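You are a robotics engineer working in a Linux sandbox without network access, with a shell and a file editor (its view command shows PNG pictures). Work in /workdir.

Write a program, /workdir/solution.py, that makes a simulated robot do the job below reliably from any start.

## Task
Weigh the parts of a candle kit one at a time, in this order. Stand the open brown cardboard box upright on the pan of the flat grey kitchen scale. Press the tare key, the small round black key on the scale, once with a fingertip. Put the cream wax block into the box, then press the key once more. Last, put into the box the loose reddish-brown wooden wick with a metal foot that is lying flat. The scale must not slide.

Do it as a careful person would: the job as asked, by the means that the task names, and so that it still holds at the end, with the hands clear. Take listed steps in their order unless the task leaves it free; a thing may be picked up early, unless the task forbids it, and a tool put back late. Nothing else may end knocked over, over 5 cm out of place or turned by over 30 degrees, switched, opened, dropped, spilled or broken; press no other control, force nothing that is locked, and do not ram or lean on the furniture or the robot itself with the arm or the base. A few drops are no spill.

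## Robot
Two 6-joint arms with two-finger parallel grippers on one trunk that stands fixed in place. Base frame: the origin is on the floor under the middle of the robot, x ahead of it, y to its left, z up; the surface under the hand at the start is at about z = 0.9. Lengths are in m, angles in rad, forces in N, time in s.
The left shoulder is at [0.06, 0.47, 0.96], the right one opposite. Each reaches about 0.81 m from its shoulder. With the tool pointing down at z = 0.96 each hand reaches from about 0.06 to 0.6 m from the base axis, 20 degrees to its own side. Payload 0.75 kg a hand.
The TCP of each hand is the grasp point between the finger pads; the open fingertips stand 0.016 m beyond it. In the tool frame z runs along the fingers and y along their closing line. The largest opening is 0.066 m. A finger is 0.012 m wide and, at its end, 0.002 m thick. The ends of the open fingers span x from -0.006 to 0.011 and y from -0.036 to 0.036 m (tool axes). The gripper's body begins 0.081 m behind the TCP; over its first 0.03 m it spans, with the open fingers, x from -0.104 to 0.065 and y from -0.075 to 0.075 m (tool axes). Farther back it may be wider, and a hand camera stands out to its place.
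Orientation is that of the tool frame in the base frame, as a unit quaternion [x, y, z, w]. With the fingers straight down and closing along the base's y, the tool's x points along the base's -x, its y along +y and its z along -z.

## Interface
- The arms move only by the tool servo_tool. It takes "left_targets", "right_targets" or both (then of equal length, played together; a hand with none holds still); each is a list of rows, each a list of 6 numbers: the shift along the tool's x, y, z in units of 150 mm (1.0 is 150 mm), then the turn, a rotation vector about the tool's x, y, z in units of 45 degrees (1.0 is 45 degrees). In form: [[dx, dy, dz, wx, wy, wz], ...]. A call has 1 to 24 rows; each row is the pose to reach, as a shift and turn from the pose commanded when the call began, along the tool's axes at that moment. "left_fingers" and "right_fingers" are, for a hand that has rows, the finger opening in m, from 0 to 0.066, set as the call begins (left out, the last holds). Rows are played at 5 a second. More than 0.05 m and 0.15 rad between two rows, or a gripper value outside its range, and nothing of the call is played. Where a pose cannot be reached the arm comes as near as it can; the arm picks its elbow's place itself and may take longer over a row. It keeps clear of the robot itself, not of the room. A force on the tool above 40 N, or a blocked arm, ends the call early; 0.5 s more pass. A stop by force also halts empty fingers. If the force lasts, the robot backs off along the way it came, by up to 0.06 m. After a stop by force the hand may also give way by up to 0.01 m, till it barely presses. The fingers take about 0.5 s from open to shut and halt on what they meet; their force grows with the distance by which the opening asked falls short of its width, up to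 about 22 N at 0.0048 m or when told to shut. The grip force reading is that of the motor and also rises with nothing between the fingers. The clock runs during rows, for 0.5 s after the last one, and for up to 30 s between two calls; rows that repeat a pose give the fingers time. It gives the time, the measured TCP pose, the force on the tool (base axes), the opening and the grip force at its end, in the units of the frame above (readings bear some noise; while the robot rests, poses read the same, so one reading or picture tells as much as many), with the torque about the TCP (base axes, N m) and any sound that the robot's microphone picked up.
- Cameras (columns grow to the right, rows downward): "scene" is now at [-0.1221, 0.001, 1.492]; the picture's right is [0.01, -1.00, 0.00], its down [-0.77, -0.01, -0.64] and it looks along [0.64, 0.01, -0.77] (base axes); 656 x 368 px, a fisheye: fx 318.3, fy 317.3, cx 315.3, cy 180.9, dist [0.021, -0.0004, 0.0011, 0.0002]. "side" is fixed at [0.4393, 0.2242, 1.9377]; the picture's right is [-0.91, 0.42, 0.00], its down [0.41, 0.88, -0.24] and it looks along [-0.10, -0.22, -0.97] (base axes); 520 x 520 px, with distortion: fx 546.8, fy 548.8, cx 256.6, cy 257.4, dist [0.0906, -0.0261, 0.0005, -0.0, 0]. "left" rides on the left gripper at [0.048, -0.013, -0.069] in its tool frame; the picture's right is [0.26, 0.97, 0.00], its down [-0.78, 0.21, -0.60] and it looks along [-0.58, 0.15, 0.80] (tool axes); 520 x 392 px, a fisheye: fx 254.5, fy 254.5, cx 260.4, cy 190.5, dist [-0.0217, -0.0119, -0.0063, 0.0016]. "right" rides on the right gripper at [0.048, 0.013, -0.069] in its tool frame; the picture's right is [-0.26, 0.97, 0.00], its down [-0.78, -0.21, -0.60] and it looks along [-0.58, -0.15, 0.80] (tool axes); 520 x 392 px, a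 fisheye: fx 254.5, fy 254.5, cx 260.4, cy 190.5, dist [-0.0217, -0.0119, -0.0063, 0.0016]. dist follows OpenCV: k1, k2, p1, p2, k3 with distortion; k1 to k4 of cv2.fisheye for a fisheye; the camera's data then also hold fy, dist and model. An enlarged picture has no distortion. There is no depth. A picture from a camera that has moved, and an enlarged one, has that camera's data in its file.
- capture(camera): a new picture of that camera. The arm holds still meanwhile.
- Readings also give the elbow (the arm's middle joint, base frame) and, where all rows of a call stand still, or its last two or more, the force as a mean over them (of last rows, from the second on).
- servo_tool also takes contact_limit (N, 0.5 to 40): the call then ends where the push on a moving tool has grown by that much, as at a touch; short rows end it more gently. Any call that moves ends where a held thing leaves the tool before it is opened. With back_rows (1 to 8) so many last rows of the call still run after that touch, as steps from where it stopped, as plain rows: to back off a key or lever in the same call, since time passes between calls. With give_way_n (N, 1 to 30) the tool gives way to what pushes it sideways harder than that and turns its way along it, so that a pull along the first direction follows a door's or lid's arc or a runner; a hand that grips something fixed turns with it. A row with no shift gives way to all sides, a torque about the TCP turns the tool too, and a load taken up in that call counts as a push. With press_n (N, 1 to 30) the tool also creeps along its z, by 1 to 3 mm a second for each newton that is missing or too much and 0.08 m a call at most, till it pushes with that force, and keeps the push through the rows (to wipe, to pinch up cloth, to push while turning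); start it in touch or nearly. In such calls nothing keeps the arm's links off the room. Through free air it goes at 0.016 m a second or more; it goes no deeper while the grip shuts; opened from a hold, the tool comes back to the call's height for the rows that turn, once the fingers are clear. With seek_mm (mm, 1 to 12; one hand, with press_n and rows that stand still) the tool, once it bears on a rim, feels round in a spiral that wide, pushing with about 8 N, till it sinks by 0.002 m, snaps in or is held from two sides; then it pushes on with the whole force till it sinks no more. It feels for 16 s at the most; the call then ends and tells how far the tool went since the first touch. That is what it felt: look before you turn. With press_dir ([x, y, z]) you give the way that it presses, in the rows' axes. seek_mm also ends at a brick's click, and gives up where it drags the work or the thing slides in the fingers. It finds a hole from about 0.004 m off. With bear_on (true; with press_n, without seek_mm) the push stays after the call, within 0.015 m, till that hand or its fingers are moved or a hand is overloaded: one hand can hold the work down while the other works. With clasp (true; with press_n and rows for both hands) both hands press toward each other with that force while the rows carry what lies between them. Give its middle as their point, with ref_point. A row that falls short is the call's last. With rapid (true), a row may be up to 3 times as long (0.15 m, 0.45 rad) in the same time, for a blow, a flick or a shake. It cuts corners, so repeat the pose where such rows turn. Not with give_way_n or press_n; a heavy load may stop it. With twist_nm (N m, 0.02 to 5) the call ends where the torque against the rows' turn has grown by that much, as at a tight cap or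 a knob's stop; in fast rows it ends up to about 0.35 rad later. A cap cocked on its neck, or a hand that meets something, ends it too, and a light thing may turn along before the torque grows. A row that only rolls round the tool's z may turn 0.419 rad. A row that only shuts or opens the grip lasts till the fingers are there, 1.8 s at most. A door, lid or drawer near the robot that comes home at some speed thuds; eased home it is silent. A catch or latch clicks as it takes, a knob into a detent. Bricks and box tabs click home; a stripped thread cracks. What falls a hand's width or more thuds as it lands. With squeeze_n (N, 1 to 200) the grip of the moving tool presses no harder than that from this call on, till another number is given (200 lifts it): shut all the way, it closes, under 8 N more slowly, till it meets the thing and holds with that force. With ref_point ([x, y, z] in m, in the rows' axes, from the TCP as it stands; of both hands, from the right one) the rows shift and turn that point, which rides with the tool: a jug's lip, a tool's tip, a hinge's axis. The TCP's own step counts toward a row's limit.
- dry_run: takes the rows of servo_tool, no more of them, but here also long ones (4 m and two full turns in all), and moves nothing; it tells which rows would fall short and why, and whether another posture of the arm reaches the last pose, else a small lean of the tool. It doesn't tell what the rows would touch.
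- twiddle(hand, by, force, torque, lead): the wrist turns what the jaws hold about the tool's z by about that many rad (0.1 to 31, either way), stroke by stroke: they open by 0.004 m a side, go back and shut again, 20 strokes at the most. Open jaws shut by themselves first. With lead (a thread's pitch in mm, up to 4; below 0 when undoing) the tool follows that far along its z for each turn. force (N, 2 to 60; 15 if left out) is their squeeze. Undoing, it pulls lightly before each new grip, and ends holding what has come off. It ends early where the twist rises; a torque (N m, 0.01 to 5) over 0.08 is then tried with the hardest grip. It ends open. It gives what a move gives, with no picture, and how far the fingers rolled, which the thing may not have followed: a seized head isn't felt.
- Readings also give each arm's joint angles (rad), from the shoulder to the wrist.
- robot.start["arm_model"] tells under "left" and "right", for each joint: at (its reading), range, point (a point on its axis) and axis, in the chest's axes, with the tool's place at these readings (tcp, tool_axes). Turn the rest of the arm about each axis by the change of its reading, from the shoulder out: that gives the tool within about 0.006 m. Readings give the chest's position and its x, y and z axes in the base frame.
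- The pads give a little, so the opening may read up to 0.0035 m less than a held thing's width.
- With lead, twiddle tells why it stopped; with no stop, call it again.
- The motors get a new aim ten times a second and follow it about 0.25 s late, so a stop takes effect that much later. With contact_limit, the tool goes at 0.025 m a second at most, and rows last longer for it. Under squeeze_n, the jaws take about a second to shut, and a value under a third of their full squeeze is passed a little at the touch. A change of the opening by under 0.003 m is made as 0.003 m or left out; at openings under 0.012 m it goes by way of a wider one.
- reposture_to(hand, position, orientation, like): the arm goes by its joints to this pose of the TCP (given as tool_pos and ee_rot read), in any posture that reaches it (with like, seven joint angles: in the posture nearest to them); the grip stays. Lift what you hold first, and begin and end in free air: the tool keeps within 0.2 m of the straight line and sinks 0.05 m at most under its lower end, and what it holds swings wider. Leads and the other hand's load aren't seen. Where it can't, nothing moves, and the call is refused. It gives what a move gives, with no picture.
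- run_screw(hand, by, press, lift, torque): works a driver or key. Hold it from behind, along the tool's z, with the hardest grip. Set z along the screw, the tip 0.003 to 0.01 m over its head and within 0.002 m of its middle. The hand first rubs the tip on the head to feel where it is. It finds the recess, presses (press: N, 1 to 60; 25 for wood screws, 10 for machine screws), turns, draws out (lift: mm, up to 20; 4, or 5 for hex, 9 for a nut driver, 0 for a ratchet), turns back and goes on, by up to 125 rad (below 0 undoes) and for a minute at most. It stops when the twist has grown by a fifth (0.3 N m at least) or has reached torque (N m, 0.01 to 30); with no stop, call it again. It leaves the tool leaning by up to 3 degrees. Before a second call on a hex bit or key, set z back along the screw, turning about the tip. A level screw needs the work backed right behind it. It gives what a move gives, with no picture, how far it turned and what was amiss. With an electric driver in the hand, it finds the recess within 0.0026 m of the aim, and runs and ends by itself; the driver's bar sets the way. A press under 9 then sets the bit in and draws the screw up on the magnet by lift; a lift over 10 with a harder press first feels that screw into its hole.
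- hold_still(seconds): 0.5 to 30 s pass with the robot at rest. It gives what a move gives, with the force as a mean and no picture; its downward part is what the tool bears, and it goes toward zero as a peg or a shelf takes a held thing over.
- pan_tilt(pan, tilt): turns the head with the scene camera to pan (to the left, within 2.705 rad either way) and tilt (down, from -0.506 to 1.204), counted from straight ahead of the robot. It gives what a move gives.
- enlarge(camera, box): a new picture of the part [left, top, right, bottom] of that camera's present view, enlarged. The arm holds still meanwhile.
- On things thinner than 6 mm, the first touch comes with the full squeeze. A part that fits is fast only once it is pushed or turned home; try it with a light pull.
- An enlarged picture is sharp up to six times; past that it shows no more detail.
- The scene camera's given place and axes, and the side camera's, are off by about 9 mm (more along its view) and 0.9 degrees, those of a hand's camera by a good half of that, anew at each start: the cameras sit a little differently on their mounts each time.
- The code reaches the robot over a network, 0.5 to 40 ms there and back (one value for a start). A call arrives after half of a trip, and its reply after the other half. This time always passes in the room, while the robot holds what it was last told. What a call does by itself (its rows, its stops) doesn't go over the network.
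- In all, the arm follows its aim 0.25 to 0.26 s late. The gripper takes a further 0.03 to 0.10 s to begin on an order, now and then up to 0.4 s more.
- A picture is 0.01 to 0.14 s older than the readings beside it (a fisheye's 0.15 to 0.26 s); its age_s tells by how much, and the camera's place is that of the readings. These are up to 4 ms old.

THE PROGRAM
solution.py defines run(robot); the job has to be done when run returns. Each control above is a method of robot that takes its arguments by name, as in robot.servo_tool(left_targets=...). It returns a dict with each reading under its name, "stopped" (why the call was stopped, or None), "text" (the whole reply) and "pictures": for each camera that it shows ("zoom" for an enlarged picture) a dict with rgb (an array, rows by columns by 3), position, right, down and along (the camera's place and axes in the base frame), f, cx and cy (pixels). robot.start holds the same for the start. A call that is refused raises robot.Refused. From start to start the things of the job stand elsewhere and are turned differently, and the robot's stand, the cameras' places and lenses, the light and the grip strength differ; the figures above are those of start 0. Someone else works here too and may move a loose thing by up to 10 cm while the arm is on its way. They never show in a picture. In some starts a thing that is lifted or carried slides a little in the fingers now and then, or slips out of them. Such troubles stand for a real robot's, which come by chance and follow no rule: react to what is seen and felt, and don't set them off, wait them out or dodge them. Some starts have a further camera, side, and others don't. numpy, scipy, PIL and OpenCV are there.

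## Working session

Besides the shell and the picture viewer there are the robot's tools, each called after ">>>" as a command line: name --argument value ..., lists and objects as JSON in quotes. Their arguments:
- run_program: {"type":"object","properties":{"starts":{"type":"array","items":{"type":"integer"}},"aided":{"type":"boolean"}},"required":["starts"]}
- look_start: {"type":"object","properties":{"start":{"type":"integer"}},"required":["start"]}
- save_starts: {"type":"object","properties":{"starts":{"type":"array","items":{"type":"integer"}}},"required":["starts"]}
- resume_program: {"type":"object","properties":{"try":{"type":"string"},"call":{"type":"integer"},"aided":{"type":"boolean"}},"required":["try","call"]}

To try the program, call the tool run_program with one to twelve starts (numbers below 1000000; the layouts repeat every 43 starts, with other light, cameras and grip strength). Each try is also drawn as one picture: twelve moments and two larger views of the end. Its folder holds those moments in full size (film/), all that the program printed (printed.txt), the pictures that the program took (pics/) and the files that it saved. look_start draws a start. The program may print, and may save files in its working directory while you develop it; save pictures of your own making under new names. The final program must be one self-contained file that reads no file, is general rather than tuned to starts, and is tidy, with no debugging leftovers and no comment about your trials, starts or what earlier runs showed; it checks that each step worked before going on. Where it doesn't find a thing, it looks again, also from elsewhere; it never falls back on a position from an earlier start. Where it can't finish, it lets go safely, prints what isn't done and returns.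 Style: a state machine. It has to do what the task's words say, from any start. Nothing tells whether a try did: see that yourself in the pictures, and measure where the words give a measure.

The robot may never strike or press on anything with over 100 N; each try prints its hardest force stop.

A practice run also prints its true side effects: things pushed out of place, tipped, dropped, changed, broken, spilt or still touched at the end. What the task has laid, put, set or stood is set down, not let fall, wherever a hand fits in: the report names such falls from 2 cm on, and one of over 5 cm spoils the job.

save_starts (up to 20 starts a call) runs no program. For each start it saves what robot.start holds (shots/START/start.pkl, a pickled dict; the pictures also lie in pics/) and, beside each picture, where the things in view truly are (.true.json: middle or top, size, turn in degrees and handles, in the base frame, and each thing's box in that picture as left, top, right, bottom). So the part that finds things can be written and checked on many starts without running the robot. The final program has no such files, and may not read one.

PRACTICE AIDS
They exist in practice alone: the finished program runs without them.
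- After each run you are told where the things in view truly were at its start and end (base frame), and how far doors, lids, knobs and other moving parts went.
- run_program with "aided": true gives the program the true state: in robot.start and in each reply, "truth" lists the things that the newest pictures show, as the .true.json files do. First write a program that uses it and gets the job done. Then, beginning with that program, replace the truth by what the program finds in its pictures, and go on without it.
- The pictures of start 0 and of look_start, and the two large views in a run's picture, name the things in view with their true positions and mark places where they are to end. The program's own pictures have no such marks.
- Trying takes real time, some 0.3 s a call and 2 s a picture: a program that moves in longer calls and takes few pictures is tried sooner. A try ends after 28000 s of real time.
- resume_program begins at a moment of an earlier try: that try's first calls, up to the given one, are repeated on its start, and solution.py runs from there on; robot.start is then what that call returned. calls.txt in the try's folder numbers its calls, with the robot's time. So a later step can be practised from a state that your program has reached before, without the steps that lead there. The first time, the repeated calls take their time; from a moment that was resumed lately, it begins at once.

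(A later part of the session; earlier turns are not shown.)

View /workdir/tmp/m.png

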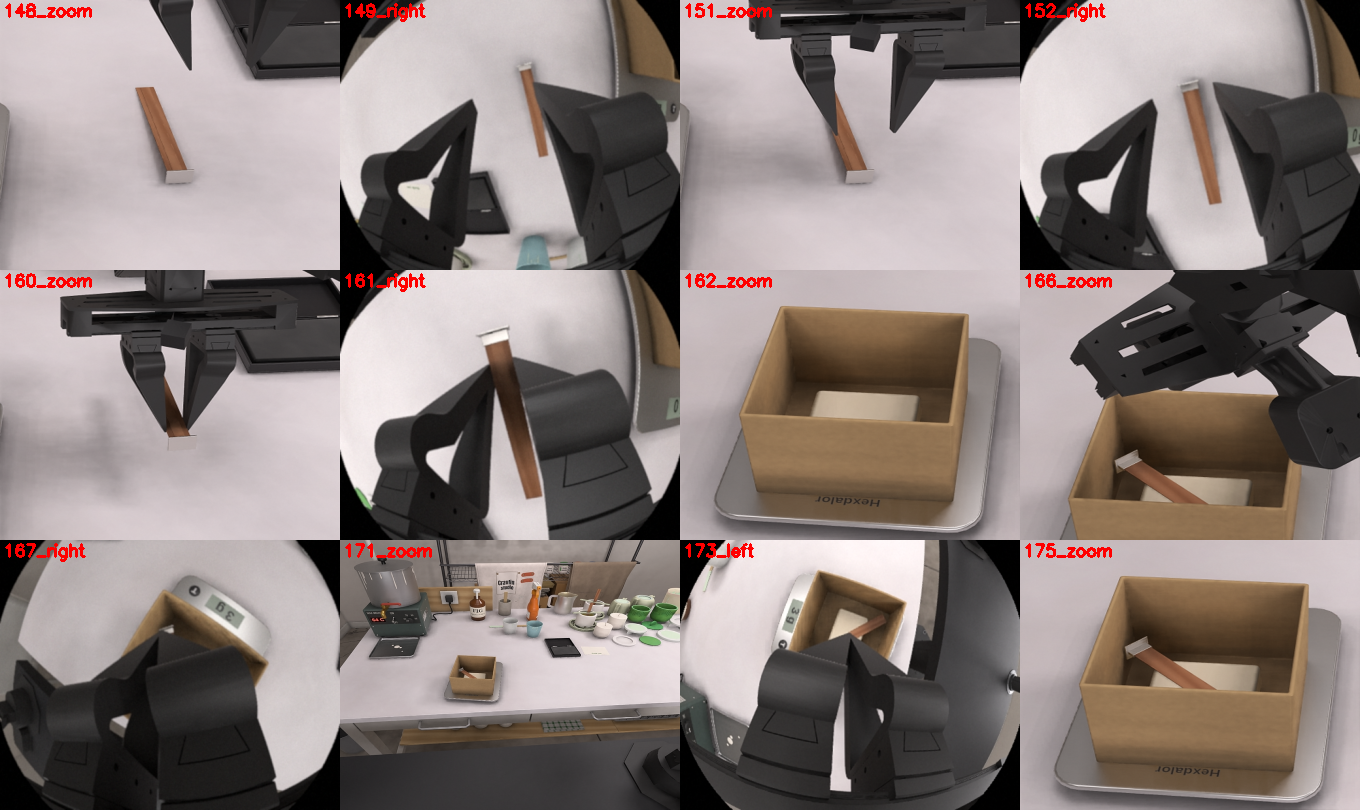

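View /workdir/tmp/ends36.png

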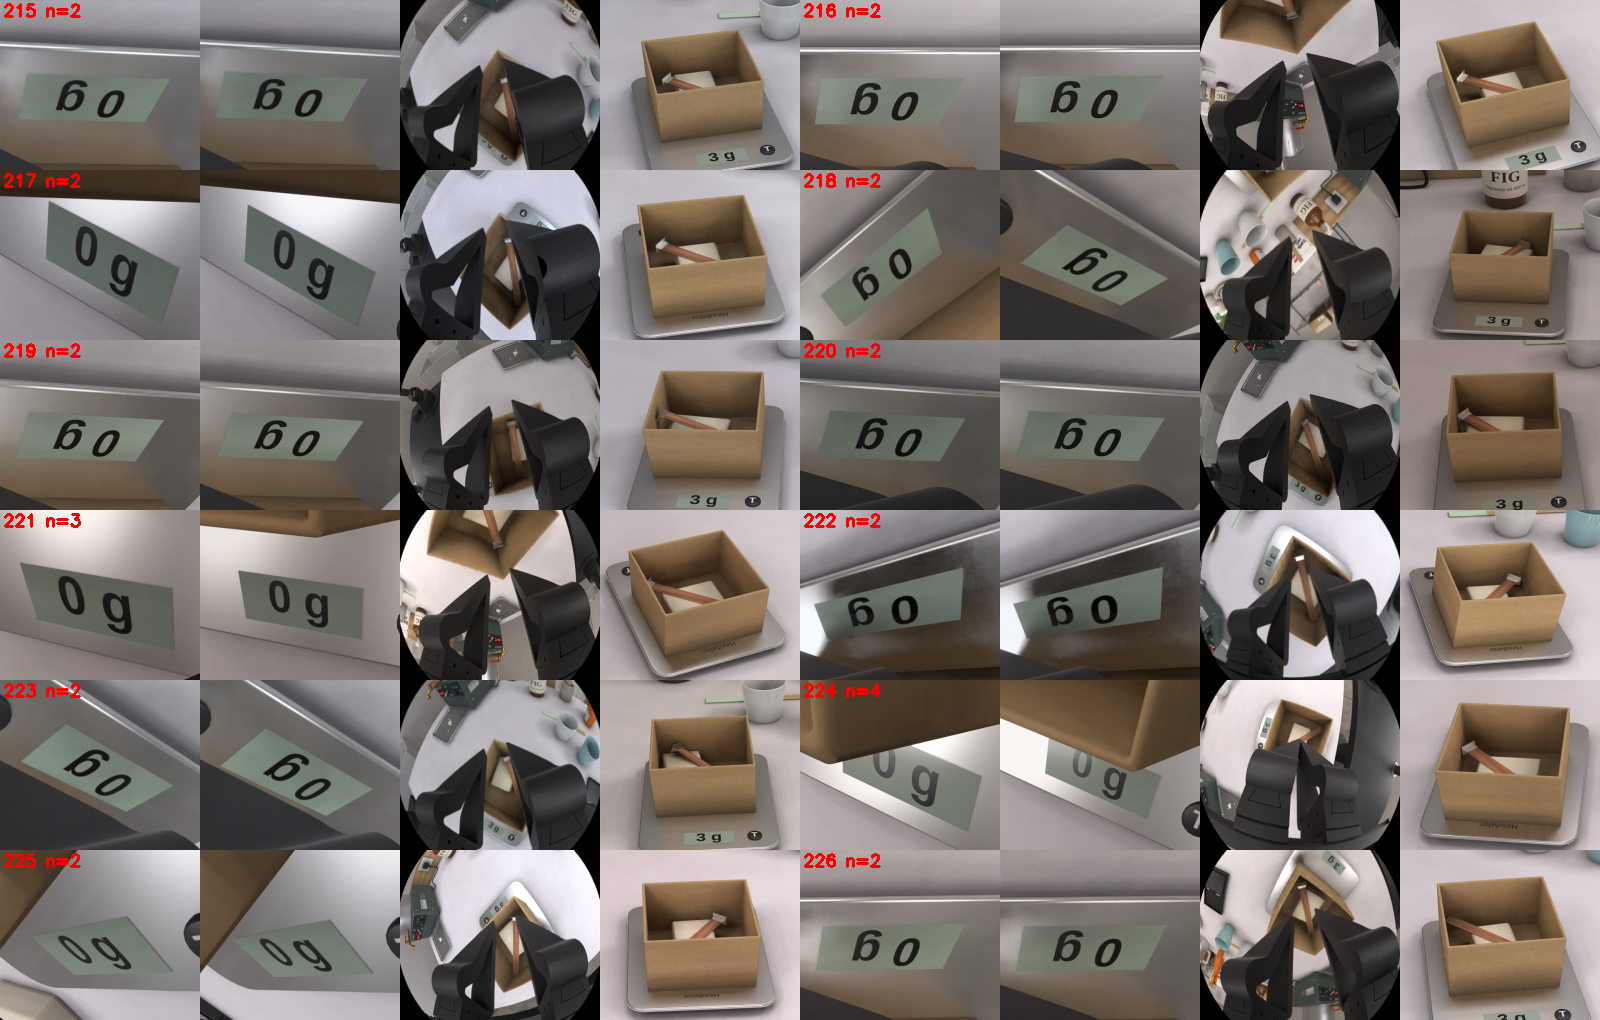

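>>> run_program --starts '[227,228,229,230,231,232,233,234,235,236]' --aided false

```text
start 227: the program ran to its end; ended at 424 s after 186 calls; force stops 0; side effects: none; picture: runs/037_start227/film.png
truly, at the start (base frame, m): open gift box middle [0.489, 0.237, 0.945], turned -21.0 degrees; kitchen scale pan top [0.553, 0.017, 0.918], turned -106.0 degrees; kitchen scale tare button middle [0.438, -0.008, 0.919], slid to -0.0 (shut 0.0, open 0.002); wax block middle [0.709, -0.183, 0.914], turned -145.0 degrees; spare wooden wick middle [0.544, -0.2, 0.904], turned -90.0 degrees; kitchen scale middle [0.536, 0.022, 0.909], turned -106.0 degrees; thank-you card middle [0.655, -0.475, 0.9], turned -96.0 degrees; ink pad middle [0.649, -0.345, 0.907], turned -90.0 degrees
truly, at the end (base frame, m): open gift box middle [0.555, 0.019, 0.963], turned -105.0 degrees; kitchen scale pan top [0.553, 0.017, 0.918], turned -106.0 degrees; kitchen scale tare button middle [0.438, -0.008, 0.919], slid to -0.0 (shut 0.0, open 0.002); wax block middle [0.572, 0.011, 0.936], turned -18.0 degrees; spare wooden wick middle [0.557, 0.032, 0.958], turned 68.0 degrees; kitchen scale middle [0.536, 0.022, 0.909], turned -106.0 degrees
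truly, parts that move: kitchen scale tare button slides from 0 (shut) to 2 (open) mm: -0 at the start, -0 to 2 on the way, -0 at the end; wick drawer slides from 0 (shut) to 360 (open) mm: 0 at the start, 0 to 0 on the way, 0 at the end; wax tap turns from 0 (shut) to 90 (open) degrees: 0 at the start, 0 to 0 on the way, 0 at the end; melter heat dial turns from 0 (shut) to 180 (open) degrees: 0 at the start, 0 to 0 on the way, 0 at the end; melter switch turns from 0 (shut) to 50 (open) degrees: -0 at the start, -0 to -0 on the way, -0 at the end; ink pad lid turns from 0 (shut) to 180 (open) degrees: 180 at the start, 180 to 180 on the way, 180 at the end; mould drawer slides from 0 (shut) to 360 (open) mm: 0 at the start, 0 to 0 on the way, 0 at the end; fourth pin of the small stand slides from -10 (shut) to 15 (open) mm: 0 at the start, 0 to 0 on the way, 0 at the end
Done: stand the box on the pan
Done: tare the box
Done: put the wax into the box
Done: tare the wax
Done: put the wick into the box

start 228: the program ran to its end; ended at 299 s after 148 calls; force stops 0; side effects: none; picture: runs/037_start228/film.png
truly, at the start (base frame, m): open gift box middle [0.471, 0.246, 0.945], turned -92.0 degrees; kitchen scale pan top [0.461, -0.028, 0.918], turned -6.0 degrees; kitchen scale tare button middle [0.506, -0.137, 0.919], slid to -0.0 (shut 0.0, open 0.002); wax block middle [0.611, -0.173, 0.914], turned 143.0 degrees; spare wooden wick middle [0.444, -0.2, 0.904], turned -90.0 degrees; kitchen scale middle [0.459, -0.046, 0.909], turned -6.0 degrees; thank-you card middle [0.555, -0.475, 0.9], turned -96.0 degrees; ink pad middle [0.549, -0.345, 0.907], turned -90.0 degrees; wax tap middle [0.67, 0.308, 1.118], turned to 0.0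 degrees (shut 0.0, open 90.0); mould drawer middle [0.453, -0.46, 0.775], slid to 0.0 (shut 0.0, open 0.36); ink pad lid middle [0.622, -0.345, 0.903], turned to 180.0 degrees (shut 0.0, open 180.0); wick drawer middle [0.453, 0.12, 0.775], slid to 0.0 (shut 0.0, open 0.36); small flat lid mould middle [0.623, -0.63, 0.905], turned -90.0 degrees; melter heat dial middle [0.712, 0.266, 1.015], turned to 0.0 degrees (shut 0.0, open 180.0)
truly, at the end (base frame, m): open gift box middle [0.463, -0.027, 0.963], turned 175.0 degrees; kitchen scale pan top [0.461, -0.028, 0.918], turned -5.0 degrees; kitchen scale tare button middle [0.506, -0.137, 0.919], slid to -0.0 (shut 0.0, open 0.002); wax block middle [0.466, -0.022, 0.936], turned -100.0 degrees; spare wooden wick middle [0.463, -0.028, 0.95], turned 128.0 degrees; kitchen scale middle [0.459, -0.046, 0.909], turned -5.0 degrees; thank-you card middle [0.555, -0.475, 0.9], turned -96.0 degrees
truly, parts that move: kitchen scale tare button slides from 0 (shut) to 2 (open) mm: -0 at the start, -0 to 2 on the way, -0 at the end; wax tap turns from 0 (shut) to 90 (open) degrees: 0 at the start, 0 to 0 on the way, 0 at the end; mould drawer slides from 0 (shut) to 360 (open) mm: 0 at the start, 0 to 0 on the way, 0 at the end; ink pad lid turns from 0 (shut) to 180 (open) degrees: 180 at the start, 180 to 180 on the way, 180 at the end; wick drawer slides from 0 (shut) to 360 (open) mm: 0 at the start, 0 to 0 on the way, 0 at the end; melter heat dial turns from 0 (shut) to 180 (open) degrees: 0 at the start, 0 to 0 on the way, 0 at the end; melter switch turns from 0 (shut) to 50 (open) degrees: -0 at the start, -0 to -0 on the way, -0 at the end; small spray bottle trigger turns from 0 (shut) to 20 (open) degrees: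 -0 at the start, -0 to -0 on the way, -0 at the end
Done: stand the box on the pan
Done: tare the box
Done: put the wax into the box
Done: tare the wax
Done: put the wick into the box

start 229: the program ran to its end; ended at 306 s after 150 calls; force stops 0; side effects: none; picture: runs/037_start229/film.png
truly, at the start (base frame, m): open gift box middle [0.412, 0.22, 0.945], turned 47.0 degrees; kitchen scale pan top [0.558, -0.08, 0.918], turned -90.0 degrees; kitchen scale tare button middle [0.454, -0.135, 0.919], slid to -0.0 (shut 0.0, open 0.002); wax block middle [0.671, -0.262, 0.914], turned 140.0 degrees; spare wooden wick middle [0.494, -0.25, 0.904], turned -90.0 degrees; kitchen scale middle [0.54, -0.08, 0.909], turned -90.0 degrees
truly, at the end (base frame, m): open gift box middle [0.556, -0.074, 0.963], turned 90.0 degrees; kitchen scale pan top [0.558, -0.08, 0.918], turned -90.0 degrees; kitchen scale tare button middle [0.454, -0.135, 0.919], slid to -0.0 (shut 0.0, open 0.002); wax block middle [0.568, -0.071, 0.936], turned 178.0 degrees; spare wooden wick middle [0.548, -0.082, 0.951], turned 136.0 degrees; kitchen scale middle [0.54, -0.08, 0.909], turned -90.0 degrees
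truly, parts that move: kitchen scale tare button slides from 0 (shut) to 2 (open) mm: -0 at the start, -0 to 2 on the way, -0 at the end; wax tap turns from 0 (shut) to 90 (open) degrees: 0 at the start, 0 to 0 on the way, 0 at the end; melter switch turns from 0 (shut) to 50 (open) degrees: -0 at the start, -0 to -0 on the way, -0 at the end; melter heat dial turns from 0 (shut) to 180 (open) degrees: 0 at the start, 0 to 0 on the way, 0 at the end; wick drawer slides from 0 (shut) to 360 (open) mm: 0 at the start, 0 to 0 on the way, 0 at the end; ink pad lid turns from 0 (shut) to 180 (open) degrees: 180 at the start, 180 to 180 on the way, 180 at the end; mould drawer slides from 0 (shut) to 360 (open) mm: 0 at the start, 0 to 0 on the way, 0 at the end; small spray bottle trigger turns from 0 (shut) to 20 (open) degrees: -0 at the start, -0 to -0 on the way, -0 at the end
Done: stand the box on the pan
Done: tare the box
Done: put the wax into the box
Done: tare the wax
Done: put the wick into the box

start 230: the program ran to its end; ended at 291 s after 156 calls; force stops 0; side effects: none; picture: runs/037_start230/film.png
truly, at the start (base frame, m): open gift box middle [0.438, 0.278, 0.945], turned 123.0 degrees; kitchen scale pan top [0.348, 0.051, 0.918], turned 70.0 degrees; kitchen scale tare button middle [0.465, 0.068, 0.919], slid to -0.0 (shut 0.0, open 0.002); wax block middle [0.46, -0.187, 0.914], turned 166.0 degrees; spare wooden wick middle [0.444, -0.1, 0.904], turned -90.0 degrees; kitchen scale middle [0.365, 0.045, 0.909], turned 70.0 degrees; thank-you card middle [0.555, -0.375, 0.9], turned -96.0 degrees; small flat lid mould middle [0.623, -0.53, 0.905], turned -90.0 degrees; ink pad middle [0.549, -0.245, 0.907],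 turned -90.0 degrees; mould drawer middle [0.453, -0.36, 0.775], slid to 0.0 (shut 0.0, open 0.36); wick drawer middle [0.453, 0.22, 0.775], slid to 0.0 (shut 0.0, open 0.36); wax tap middle [0.67, 0.408, 1.118], turned to 0.0 degrees (shut 0.0, open 90.0); flat pot lid middle [0.618, -0.645, 0.903], turned -90.0 degrees; small candle middle [0.688, -0.453, 0.933], turned 10.0 degrees
truly, at the end (base frame, m): open gift box middle [0.344, 0.048, 0.963], turned 161.0 degrees; kitchen scale pan top [0.348, 0.051, 0.918], turned 70.0 degrees; kitchen scale tare button middle [0.465, 0.068, 0.919], slid to -0.0 (shut 0.0, open 0.002); wax block middle [0.345, 0.048, 0.936], turned -109.0 degrees; spare wooden wick middle [0.341, 0.049, 0.95], turned 113.0 degrees; kitchen scale middle [0.365, 0.045, 0.909], turned 70.0 degrees; wax tap middle [0.67, 0.408, 1.118], turned to 0.0 degrees (shut 0.0, open 90.0); thank-you card middle [0.555, -0.375, 0.9], turned -96.0 degrees
truly, parts that move: kitchen scale tare button slides from 0 (shut) to 2 (open) mm: -0 at the start, -0 to 2 on the way, -0 at the end; mould drawer slides from 0 (shut) to 360 (open) mm: 0 at the start, 0 to 0 on the way, 0 at the end; wick drawer slides from 0 (shut) to 360 (open) mm: 0 at the start, 0 to 0 on the way, 0 at the end; wax tap turns from 0 (shut) to 90 (open) degrees: 0 at the start, 0 to 0 on the way, 0 at the end; melter heat dial turns from 0 (shut) to 180 (open) degrees: 0 at the start, 0 to 0 on the way, 0 at the end; melter switch turns from 0 (shut) to 50 (open) degrees: -0 at the start, -0 to -0 on the way, -0 at the end; ink pad lid turns from 0 (shut) to 180 (open) degrees: 180 at the start, 180 to 180 on the way, 180 at the end; small spray bottle trigger turns from 0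 (shut) to 20 (open) degrees: -0 at the start, -0 to -0 on the way, -0 at the end
Done: stand the box on the pan
Done: tare the box
Done: put the wax into the box
Done: tare the wax
Done: put the wick into the box

start 231: the program ran to its end; ended at 318 s after 164 calls; force stops 0; side effects: none; picture: runs/037_start231/film.png
truly, at the start (base frame, m): open gift box middle [0.408, 0.285, 0.945], turned -166.0 degrees; kitchen scale pan top [0.442, 0.055, 0.918], turned -176.0 degrees; kitchen scale tare button middle [0.38, 0.155, 0.919], slid to -0.0 (shut 0.0, open 0.002); wax block middle [0.585, -0.183, 0.914], turned -38.0 degrees; spare wooden wick middle [0.444, -0.2, 0.904], turned -90.0 degrees; kitchen scale middle [0.441, 0.073, 0.909], turned -176.0 degrees; thank-you card middle [0.555, -0.475, 0.9], turned -96.0 degrees; ink pad middle [0.549, -0.345, 0.907], turned -90.0 degrees; wax tap middle [0.67, 0.308, 1.118], turned to 0.0 degrees (shut 0.0, open 90.0); mould drawer middle [0.453, -0.46, 0.775], slid to 0.0 (shut 0.0, open 0.36); ink pad lid middle [0.622, -0.345, 0.903], turned to 180.0 degrees (shut 0.0, open 180.0); small flat lid mould middle [0.623, -0.63, 0.905], turned -90.0 degrees; wick drawer middle [0.453, 0.12, 0.775], slid to 0.0 (shut 0.0, open 0.36)
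truly, at the end (base frame, m): open gift box middle [0.444, 0.054, 0.963], turned 94.0 degrees; kitchen scale pan top [0.442, 0.055, 0.918], turned -176.0 degrees; kitchen scale tare button middle [0.38, 0.155, 0.919], slid to -0.0 (shut 0.0, open 0.002); wax block middle [0.452, 0.064, 0.936], turned 87.0 degrees; spare wooden wick middle [0.443, 0.052, 0.958], turned 88.0 degrees; kitchen scale middle [0.441, 0.073, 0.909], turned -176.0 degrees; thank-you card middle [0.555, -0.475, 0.9], turned -96.0 degrees; ink pad middle [0.549, -0.345, 0.907], turned -90.0 degrees
truly, parts that move: kitchen scale tare button slides from 0 (shut) to 2 (open) mm: -0 at the start, -0 to 2 on the way, -0 at the end; wax tap turns from 0 (shut) to 90 (open) degrees: 0 at the start, 0 to 0 on the way, 0 at the end; mould drawer slides from 0 (shut) to 360 (open) mm: 0 at the start, 0 to 0 on the way, 0 at the end; ink pad lid turns from 0 (shut) to 180 (open) degrees: 180 at the start, 180 to 180 on the way, 180 at the end; wick drawer slides from 0 (shut) to 360 (open) mm: 0 at the start, 0 to 0 on the way, 0 at the end; melter switch turns from 0 (shut) to 50 (open) degrees: -0 at the start, -0 to -0 on the way, -0 at the end; melter heat dial turns from 0 (shut) to 180 (open) degrees: 0 at the start, 0 to 0 on the way, 0 at the end; small spray bottle trigger turns from 0 (shut) to 20 (open) degrees: -0 at the start, -0 to -0 on the way, -0 at the end
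Done: stand the box on the pan
Done: tare the box
Done: put the wax into the box
Done: tare the wax
Done: put the wick into the box

start 232: the program ran to its end; ended at 447 s after 195 calls; force stops 0; side effects: none; picture: runs/037_start232/film.png
truly, at the start (base frame, m): open gift box middle [0.373, 0.23, 0.945], turned 11.0 degrees; kitchen scale pan top [0.604, 0.019, 0.918], turned 161.0 degrees; kitchen scale tare button middle [0.587, 0.135, 0.919], slid to -0.0 (shut 0.0, open 0.002); wax block middle [0.578, -0.221, 0.914], turned 176.0 degrees; spare wooden wick middle [0.444, -0.2, 0.904], turned -90.0 degrees; kitchen scale middle [0.61, 0.036, 0.909], turned 161.0 degrees; thank-you card middle [0.555, -0.475, 0.9], turned -96.0 degrees; ink pad middle [0.549, -0.345, 0.907], turned -90.0 degrees; wax tap middle [0.67, 0.308, 1.118], turned to 0.0 degrees (shut 0.0, open 90.0); mould drawer middle [0.453, -0.46, 0.775], slid to 0.0 (shut 0.0, open 0.36); ink pad lid middle [0.622, -0.345, 0.903], turned to 180.0 degrees (shut 0.0, open 180.0); small flat lid mould middle [0.623, -0.63, 0.905], turned -90.0 degrees; wick drawer middle [0.453, 0.12, 0.775], slid to 0.0 (shut 0.0, open 0.36)
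truly, at the end (base frame, m): open gift box middle [0.604, 0.015, 0.963], turned 71.0 degrees; kitchen scale pan top [0.604, 0.019, 0.918], turned 161.0 degrees; kitchen scale tare button middle [0.587, 0.135, 0.919], slid to -0.0 (shut 0.0, open 0.002); wax block middle [0.627, 0.008, 0.936], turned -19.0 degrees; spare wooden wick middle [0.597, 0.022, 0.95], turned 121.0 degrees; kitchen scale middle [0.61, 0.036, 0.909], turned 161.0 degrees; thank-you card middle [0.555, -0.475, 0.9], turned -96.0 degrees; ink pad middle [0.549, -0.345, 0.907], turned -90.0 degrees
truly, parts that move: kitchen scale tare button slides from 0 (shut) to 2 (open) mm: -0 at the start, -0 to 2 on the way, -0 at the end; wax tap turns from 0 (shut) to 90 (open) degrees: 0 at the start, 0 to 0 on the way, 0 at the end; mould drawer slides from 0 (shut) to 360 (open) mm: 0 at the start, 0 to 0 on the way, 0 at the end; ink pad lid turns from 0 (shut) to 180 (open) degrees: 180 at the start, 180 to 180 on the way, 180 at the end; wick drawer slides from 0 (shut) to 360 (open) mm: 0 at the start, 0 to 0 on the way, 0 at the end; melter heat dial turns from 0 (shut) to 180 (open) degrees: 0 at the start, 0 to 0 on the way, 0 at the end; melter switch turns from 0 (shut) to 50 (open) degrees: -0 at the start, -0 to -0 on the way, -0 at the end; fragrance pump slides from 0 (shut) to 13 (open) mm: -0 at the start, -0 to -0 on the way, -0 at the end
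Done: stand the box on the pan
Done: tare the box
Done: put the wax into the box
Done: tare the wax
Done: put the wick into the box

start 233: the program ran to its end; ended at 352 s after 188 calls; force stops 0; side effects: none; picture: runs/037_start233/film.png
truly, at the start (base frame, m): open gift box middle [0.41, 0.28, 0.945], turned -30.0 degrees; kitchen scale pan top [0.469, -0.028, 0.918], turned -84.0 degrees; kitchen scale tare button middle [0.371, -0.093, 0.919], slid to -0.0 (shut 0.0, open 0.002); wax block middle [0.602, -0.204, 0.914], turned -161.0 degrees; spare wooden wick middle [0.444, -0.2, 0.904], turned -90.0 degrees; kitchen scale middle [0.451, -0.03, 0.909], turned -84.0 degrees; thank-you card middle [0.555, -0.475, 0.9], turned -96.0 degrees; ink pad middle [0.549, -0.345, 0.907], turned -90.0 degrees; wax tap middle [0.67, 0.308, 1.118], turned to 0.0 degrees (shut 0.0, open 90.0); mould drawer middle [0.453, -0.46, 0.775], slid to 0.0 (shut 0.0, open 0.36); wick drawer middle [0.453, 0.12, 0.775], slid to 0.0 (shut 0.0, open 0.36); ink pad lid middle [0.622, -0.345, 0.903], turned to 180.0 degrees (shut 0.0, open 180.0); small flat lid mould middle [0.623, -0.63, 0.905], turned -90.0 degrees; melter heat dial middle [0.712, 0.266, 1.015], turned to 0.0 degrees (shut 0.0, open 180.0); wax drip tray middle [0.63, 0.33, 0.906], turned -90.0 degrees
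truly, at the end (base frame, m): open gift box middle [0.469, -0.027, 0.963], turned -175.0 degrees; kitchen scale pan top [0.469, -0.028, 0.918], turned -84.0 degrees; kitchen scale tare button middle [0.371, -0.093, 0.919], slid to -0.0 (shut 0.0, open 0.002); wax block middle [0.473, -0.026, 0.936], turned -175.0 degrees; spare wooden wick middle [0.469, -0.028, 0.95], turned 138.0 degrees; kitchen scale middle [0.451, -0.03, 0.909], turned -84.0 degrees; thank-you card middle [0.555, -0.475, 0.9], turned -96.0 degrees; ink pad middle [0.549, -0.345, 0.907], turned -90.0 degrees
truly, parts that move: kitchen scale tare button slides from 0 (shut) to 2 (open) mm: -0 at the start, -0 to 2 on the way, -0 at the end; wax tap turns from 0 (shut) to 90 (open) degrees: 0 at the start, 0 to 0 on the way, 0 at the end; mould drawer slides from 0 (shut) to 360 (open) mm: 0 at the start, 0 to 0 on the way, 0 at the end; wick drawer slides from 0 (shut) to 360 (open) mm: 0 at the start, 0 to 0 on the way, 0 at the end; ink pad lid turns from 0 (shut) to 180 (open) degrees: 180 at the start, 180 to 180 on the way, 180 at the end; melter heat dial turns from 0 (shut) to 180 (open) degrees: 0 at the start, 0 to 0 on the way, 0 at the end; melter switch turns from 0 (shut) to 50 (open) degrees: -0 at the start, -0 to -0 on the way, -0 at the end; small spray bottle trigger turns from 0 (shut) to 20 (open) degrees: -0 at the start, -0 to -0 on the way, -0 at the end
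Done: stand the box on the pan
The box no longer stands within the pan
Done: stand the box on the pan
Done: tare the box
Done: put the wax into the box
Done: tare the wax
Done: put the wick into the box

start 234: the program ran to its end; ended at 274 s after 147 calls; force stops 0; side effects: none; picture: runs/037_start234/film.png
truly, at the start (base frame, m): open gift box middle [0.463, 0.149, 0.945], turned 119.0 degrees; kitchen scale pan top [0.458, -0.077, 0.918], turned -74.0 degrees; kitchen scale tare button middle [0.374, -0.159, 0.919], slid to -0.0 (shut 0.0, open 0.002); wax block middle [0.7, -0.22, 0.914], turned -8.0 degrees; spare wooden wick middle [0.494, -0.25, 0.904], turned -90.0 degrees; kitchen scale middle [0.441, -0.082, 0.909], turned -74.0 degrees
truly, at the end (base frame, m): open gift box middle [0.461, -0.076, 0.963], turned 106.0 degrees; kitchen scale pan top [0.458, -0.077, 0.918], turned -74.0 degrees; kitchen scale tare button middle [0.374, -0.159, 0.919], slid to -0.0 (shut 0.0, open 0.002); wax block middle [0.464, -0.076, 0.936], turned 16.0 degrees; spare wooden wick middle [0.462, -0.078, 0.95], turned 149.0 degrees; kitchen scale middle [0.441, -0.082, 0.909], turned -74.0 degrees
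truly, parts that move: kitchen scale tare button slides from 0 (shut) to 2 (open) mm: -0 at the start, -0 to 2 on the way, -0 at the end; wax tap turns from 0 (shut) to 90 (open) degrees: 0 at the start, 0 to 0 on the way, 0 at the end; wick drawer slides from 0 (shut) to 360 (open) mm: 0 at the start, 0 to 0 on the way, 0 at the end; melter heat dial turns from 0 (shut) to 180 (open) degrees: 0 at the start, 0 to 0 on the way, 0 at the end; melter switch turns from 0 (shut) to 50 (open) degrees: -0 at the start, -0 to -0 on the way, -0 at the end; ink pad lid turns from 0 (shut) to 180 (open) degrees: 180 at the start, 180 to 180 on the way, 180 at the end; mould drawer slides from 0 (shut) to 360 (open) mm: 0 at the start, 0 to 0 on the way, 0 at the end; small spray bottle trigger turns from 0 (shut) to 20 (open) degrees: -0 at the start, -0 to -0 on the way, -0 at the end
Done: stand the box on the pan
Done: tare the box
Done: put the wax into the box
Done: tare the wax
Done: put the wick into the box

start 235: the program ran to its end; ended at 318 s after 161 calls; force stops 0; side effects: none; picture: runs/037_start235/film.png
truly, at the start (base frame, m): open gift box middle [0.454, -0.041, 0.945], turned -34.0 degrees; kitchen scale pan top [0.628, -0.242, 0.918], turned -7.0 degrees; kitchen scale tare button middle [0.67, -0.352, 0.919], slid to -0.0 (shut 0.0, open 0.002); wax block middle [0.512, -0.523, 0.914], turned -97.0 degrees; spare wooden wick middle [0.494, -0.45, 0.904], turned -90.0 degrees; kitchen scale middle [0.626, -0.26, 0.909], turned -7.0 degrees
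truly, at the end (base frame, m): open gift box middle [0.631, -0.244, 0.963], turned -97.0 degrees; kitchen scale pan top [0.628, -0.242, 0.918], turned -7.0 degrees; kitchen scale tare button middle [0.67, -0.352, 0.919], slid to -0.0 (shut 0.0, open 0.002); wax block middle [0.636, -0.244, 0.936], turned 173.0 degrees; spare wooden wick middle [0.628, -0.246, 0.95], turned 132.0 degrees; kitchen scale middle [0.626, -0.26, 0.909], turned -7.0 degrees
truly, parts that move: kitchen scale tare button slides from 0 (shut) to 2 (open) mm: -0 at the start, -0 to 2 on the way, -0 at the end; wick drawer slides from 0 (shut) to 360 (open) mm: 0 at the start, 0 to 0 on the way, 0 at the end; wax tap turns from 0 (shut) to 90 (open) degrees: 0 at the start, 0 to 0 on the way, 0 at the end; melter heat dial turns from 0 (shut) to 180 (open) degrees: 0 at the start, 0 to 0 on the way, 0 at the end; melter switch turns from 0 (shut) to 50 (open) degrees: -0 at the start, -0 to -0 on the way, -0 at the end; fragrance pump slides from 0 (shut) to 13 (open) mm: -0 at the start, -0 to -0 on the way, -0 at the end; ink pad lid turns from 0 (shut) to 180 (open) degrees: 180 at the start, 180 to 180 on the way, 180 at the end; small spray bottle trigger turns from 0 (shut) to 20 (open) degrees: -0 at the start, -0 to -0 on the way, -0 at the end
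Done: stand the box on the pan
Done: tare the box
Done: put the wax into the box
Done: tare the wax
Done: put the wick into the box

start 236: the program ran to its end; ended at 274 s after 150 calls; force stops 0; side effects: none; picture: runs/037_start236/film.png
truly, at the start (base frame, m): open gift box middle [0.397, 0.158, 0.945], turned -163.0 degrees; kitchen scale pan top [0.424, -0.154, 0.918], turned 77.0 degrees; kitchen scale tare button middle [0.538, -0.124, 0.919], slid to -0.0 (shut 0.0, open 0.002); wax block middle [0.656, -0.235, 0.914], turned 163.0 degrees; spare wooden wick middle [0.444, -0.3, 0.904], turned -90.0 degrees; kitchen scale middle [0.442, -0.158, 0.909], turned 77.0 degrees
truly, at the end (base frame, m): open gift box middle [0.42, -0.155, 0.963], turned -103.0 degrees; kitchen scale pan top [0.424, -0.154, 0.918], turned 77.0 degrees; kitchen scale tare button middle [0.538, -0.123, 0.919], slid to -0.0 (shut 0.0, open 0.002); wax block middle [0.422, -0.153, 0.936], turned 168.0 degrees; spare wooden wick middle [0.431, -0.162, 0.95], turned -152.0 degrees; kitchen scale middle [0.442, -0.158, 0.909], turned 77.0 degrees; ink pad middle [0.549, -0.445, 0.907], turned -90.0 degrees; thank-you card middle [0.555, -0.575, 0.9], turned -96.0 degrees
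truly, parts that move: kitchen scale tare button slides from 0 (shut) to 2 (open) mm: -0 at the start, -0 to 2 on the way, -0 at the end; wick drawer slides from 0 (shut) to 360 (open) mm: 0 at the start, 0 to 0 on the way, 0 at the end; wax tap turns from 0 (shut) to 90 (open) degrees: 0 at the start, 0 to 0 on the way, 0 at the end; melter heat dial turns from 0 (shut) to 180 (open) degrees: 0 at the start, 0 to 0 on the way, 0 at the end; melter switch turns from 0 (shut) to 50 (open) degrees: -0 at the start, -0 to -0 on the way, -0 at the end; ink pad lid turns from 0 (shut) to 180 (open) degrees: 180 at the start, 180 to 180 on the way, 180 at the end; fragrance pump slides from 0 (shut) to 13 (open) mm: -0 at the start, -0 to -0 on the way, -0 at the end; small spray bottle trigger turns from 0 (shut) to 20 (open) degrees: -0 at the start, -0 to -0 on the way, -0 at the end
Done: stand the box on the pan
Done: tare the box
Done: put the wax into the box
Done: tare the wax
Done: put the wick into the box
```

```bash
cd /workdir; cmp solution.py tmp/final_v2.py && echo same; cat > tmp/ends2.py <<'EOF'
import sys,glob,os,cv2,numpy as np
rows=[]
for r in sys.argv[1:]:
    P=sorted(glob.glob(r+'/pics/*.png')); N=[os.path.basename(p)[:-4] for p in P]
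    kind=[n.split('_')[1] for n in N]; num=[int(n[:3]) for n in N]
    idx=[i for i in range(2,len(P)) if kind[i]=='zoom' and kind[i-1] in('left','right') and num[i]-num[i-1]==1 and not (kind[i-2]=='zoom' and num[i-1]-num[i-2]==1)]
    last=[i for k,i in enumerate(idx) if k==len(idx)-1 or num[idx[k+1]]-num[i]>10]
    tiles=([P[i] for i in last]+[None,None])[:2]+[P[-1]]
    row=[cv2.resize(cv2.imread(t),(w,160),interpolation=cv2.INTER_AREA) if t else np.zeros((160,w,3),np.uint8) for t,w in zip(tiles,(160,160,190))]
    cv2.putText(row[0],r.split('start')[-1]+f' presses {len(last)}',(3,16),0,0.5,(0,0,255),2)
    rows.append(np.hstack(row))
while len(rows)%2: rows.append(0*rows[0])
cv2.imwrite('tmp/m.png',np.vstack([np.hstack(rows[i:i+2]) for i in range(0,len(rows),2)]))
EOF
python3 tmp/ends2.py runs/037_* runs/036_start221 runs/036_start224
```

```text
same
```

View /workdir/tmp/m.png

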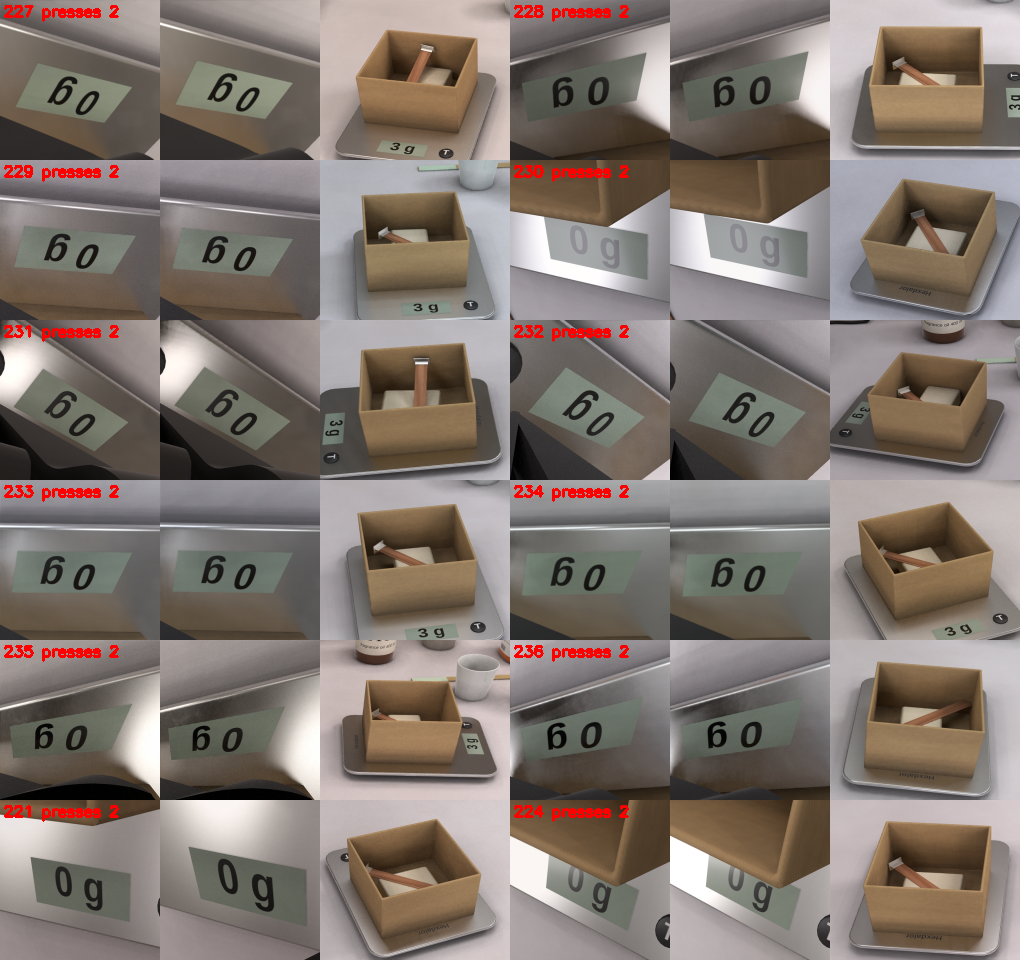

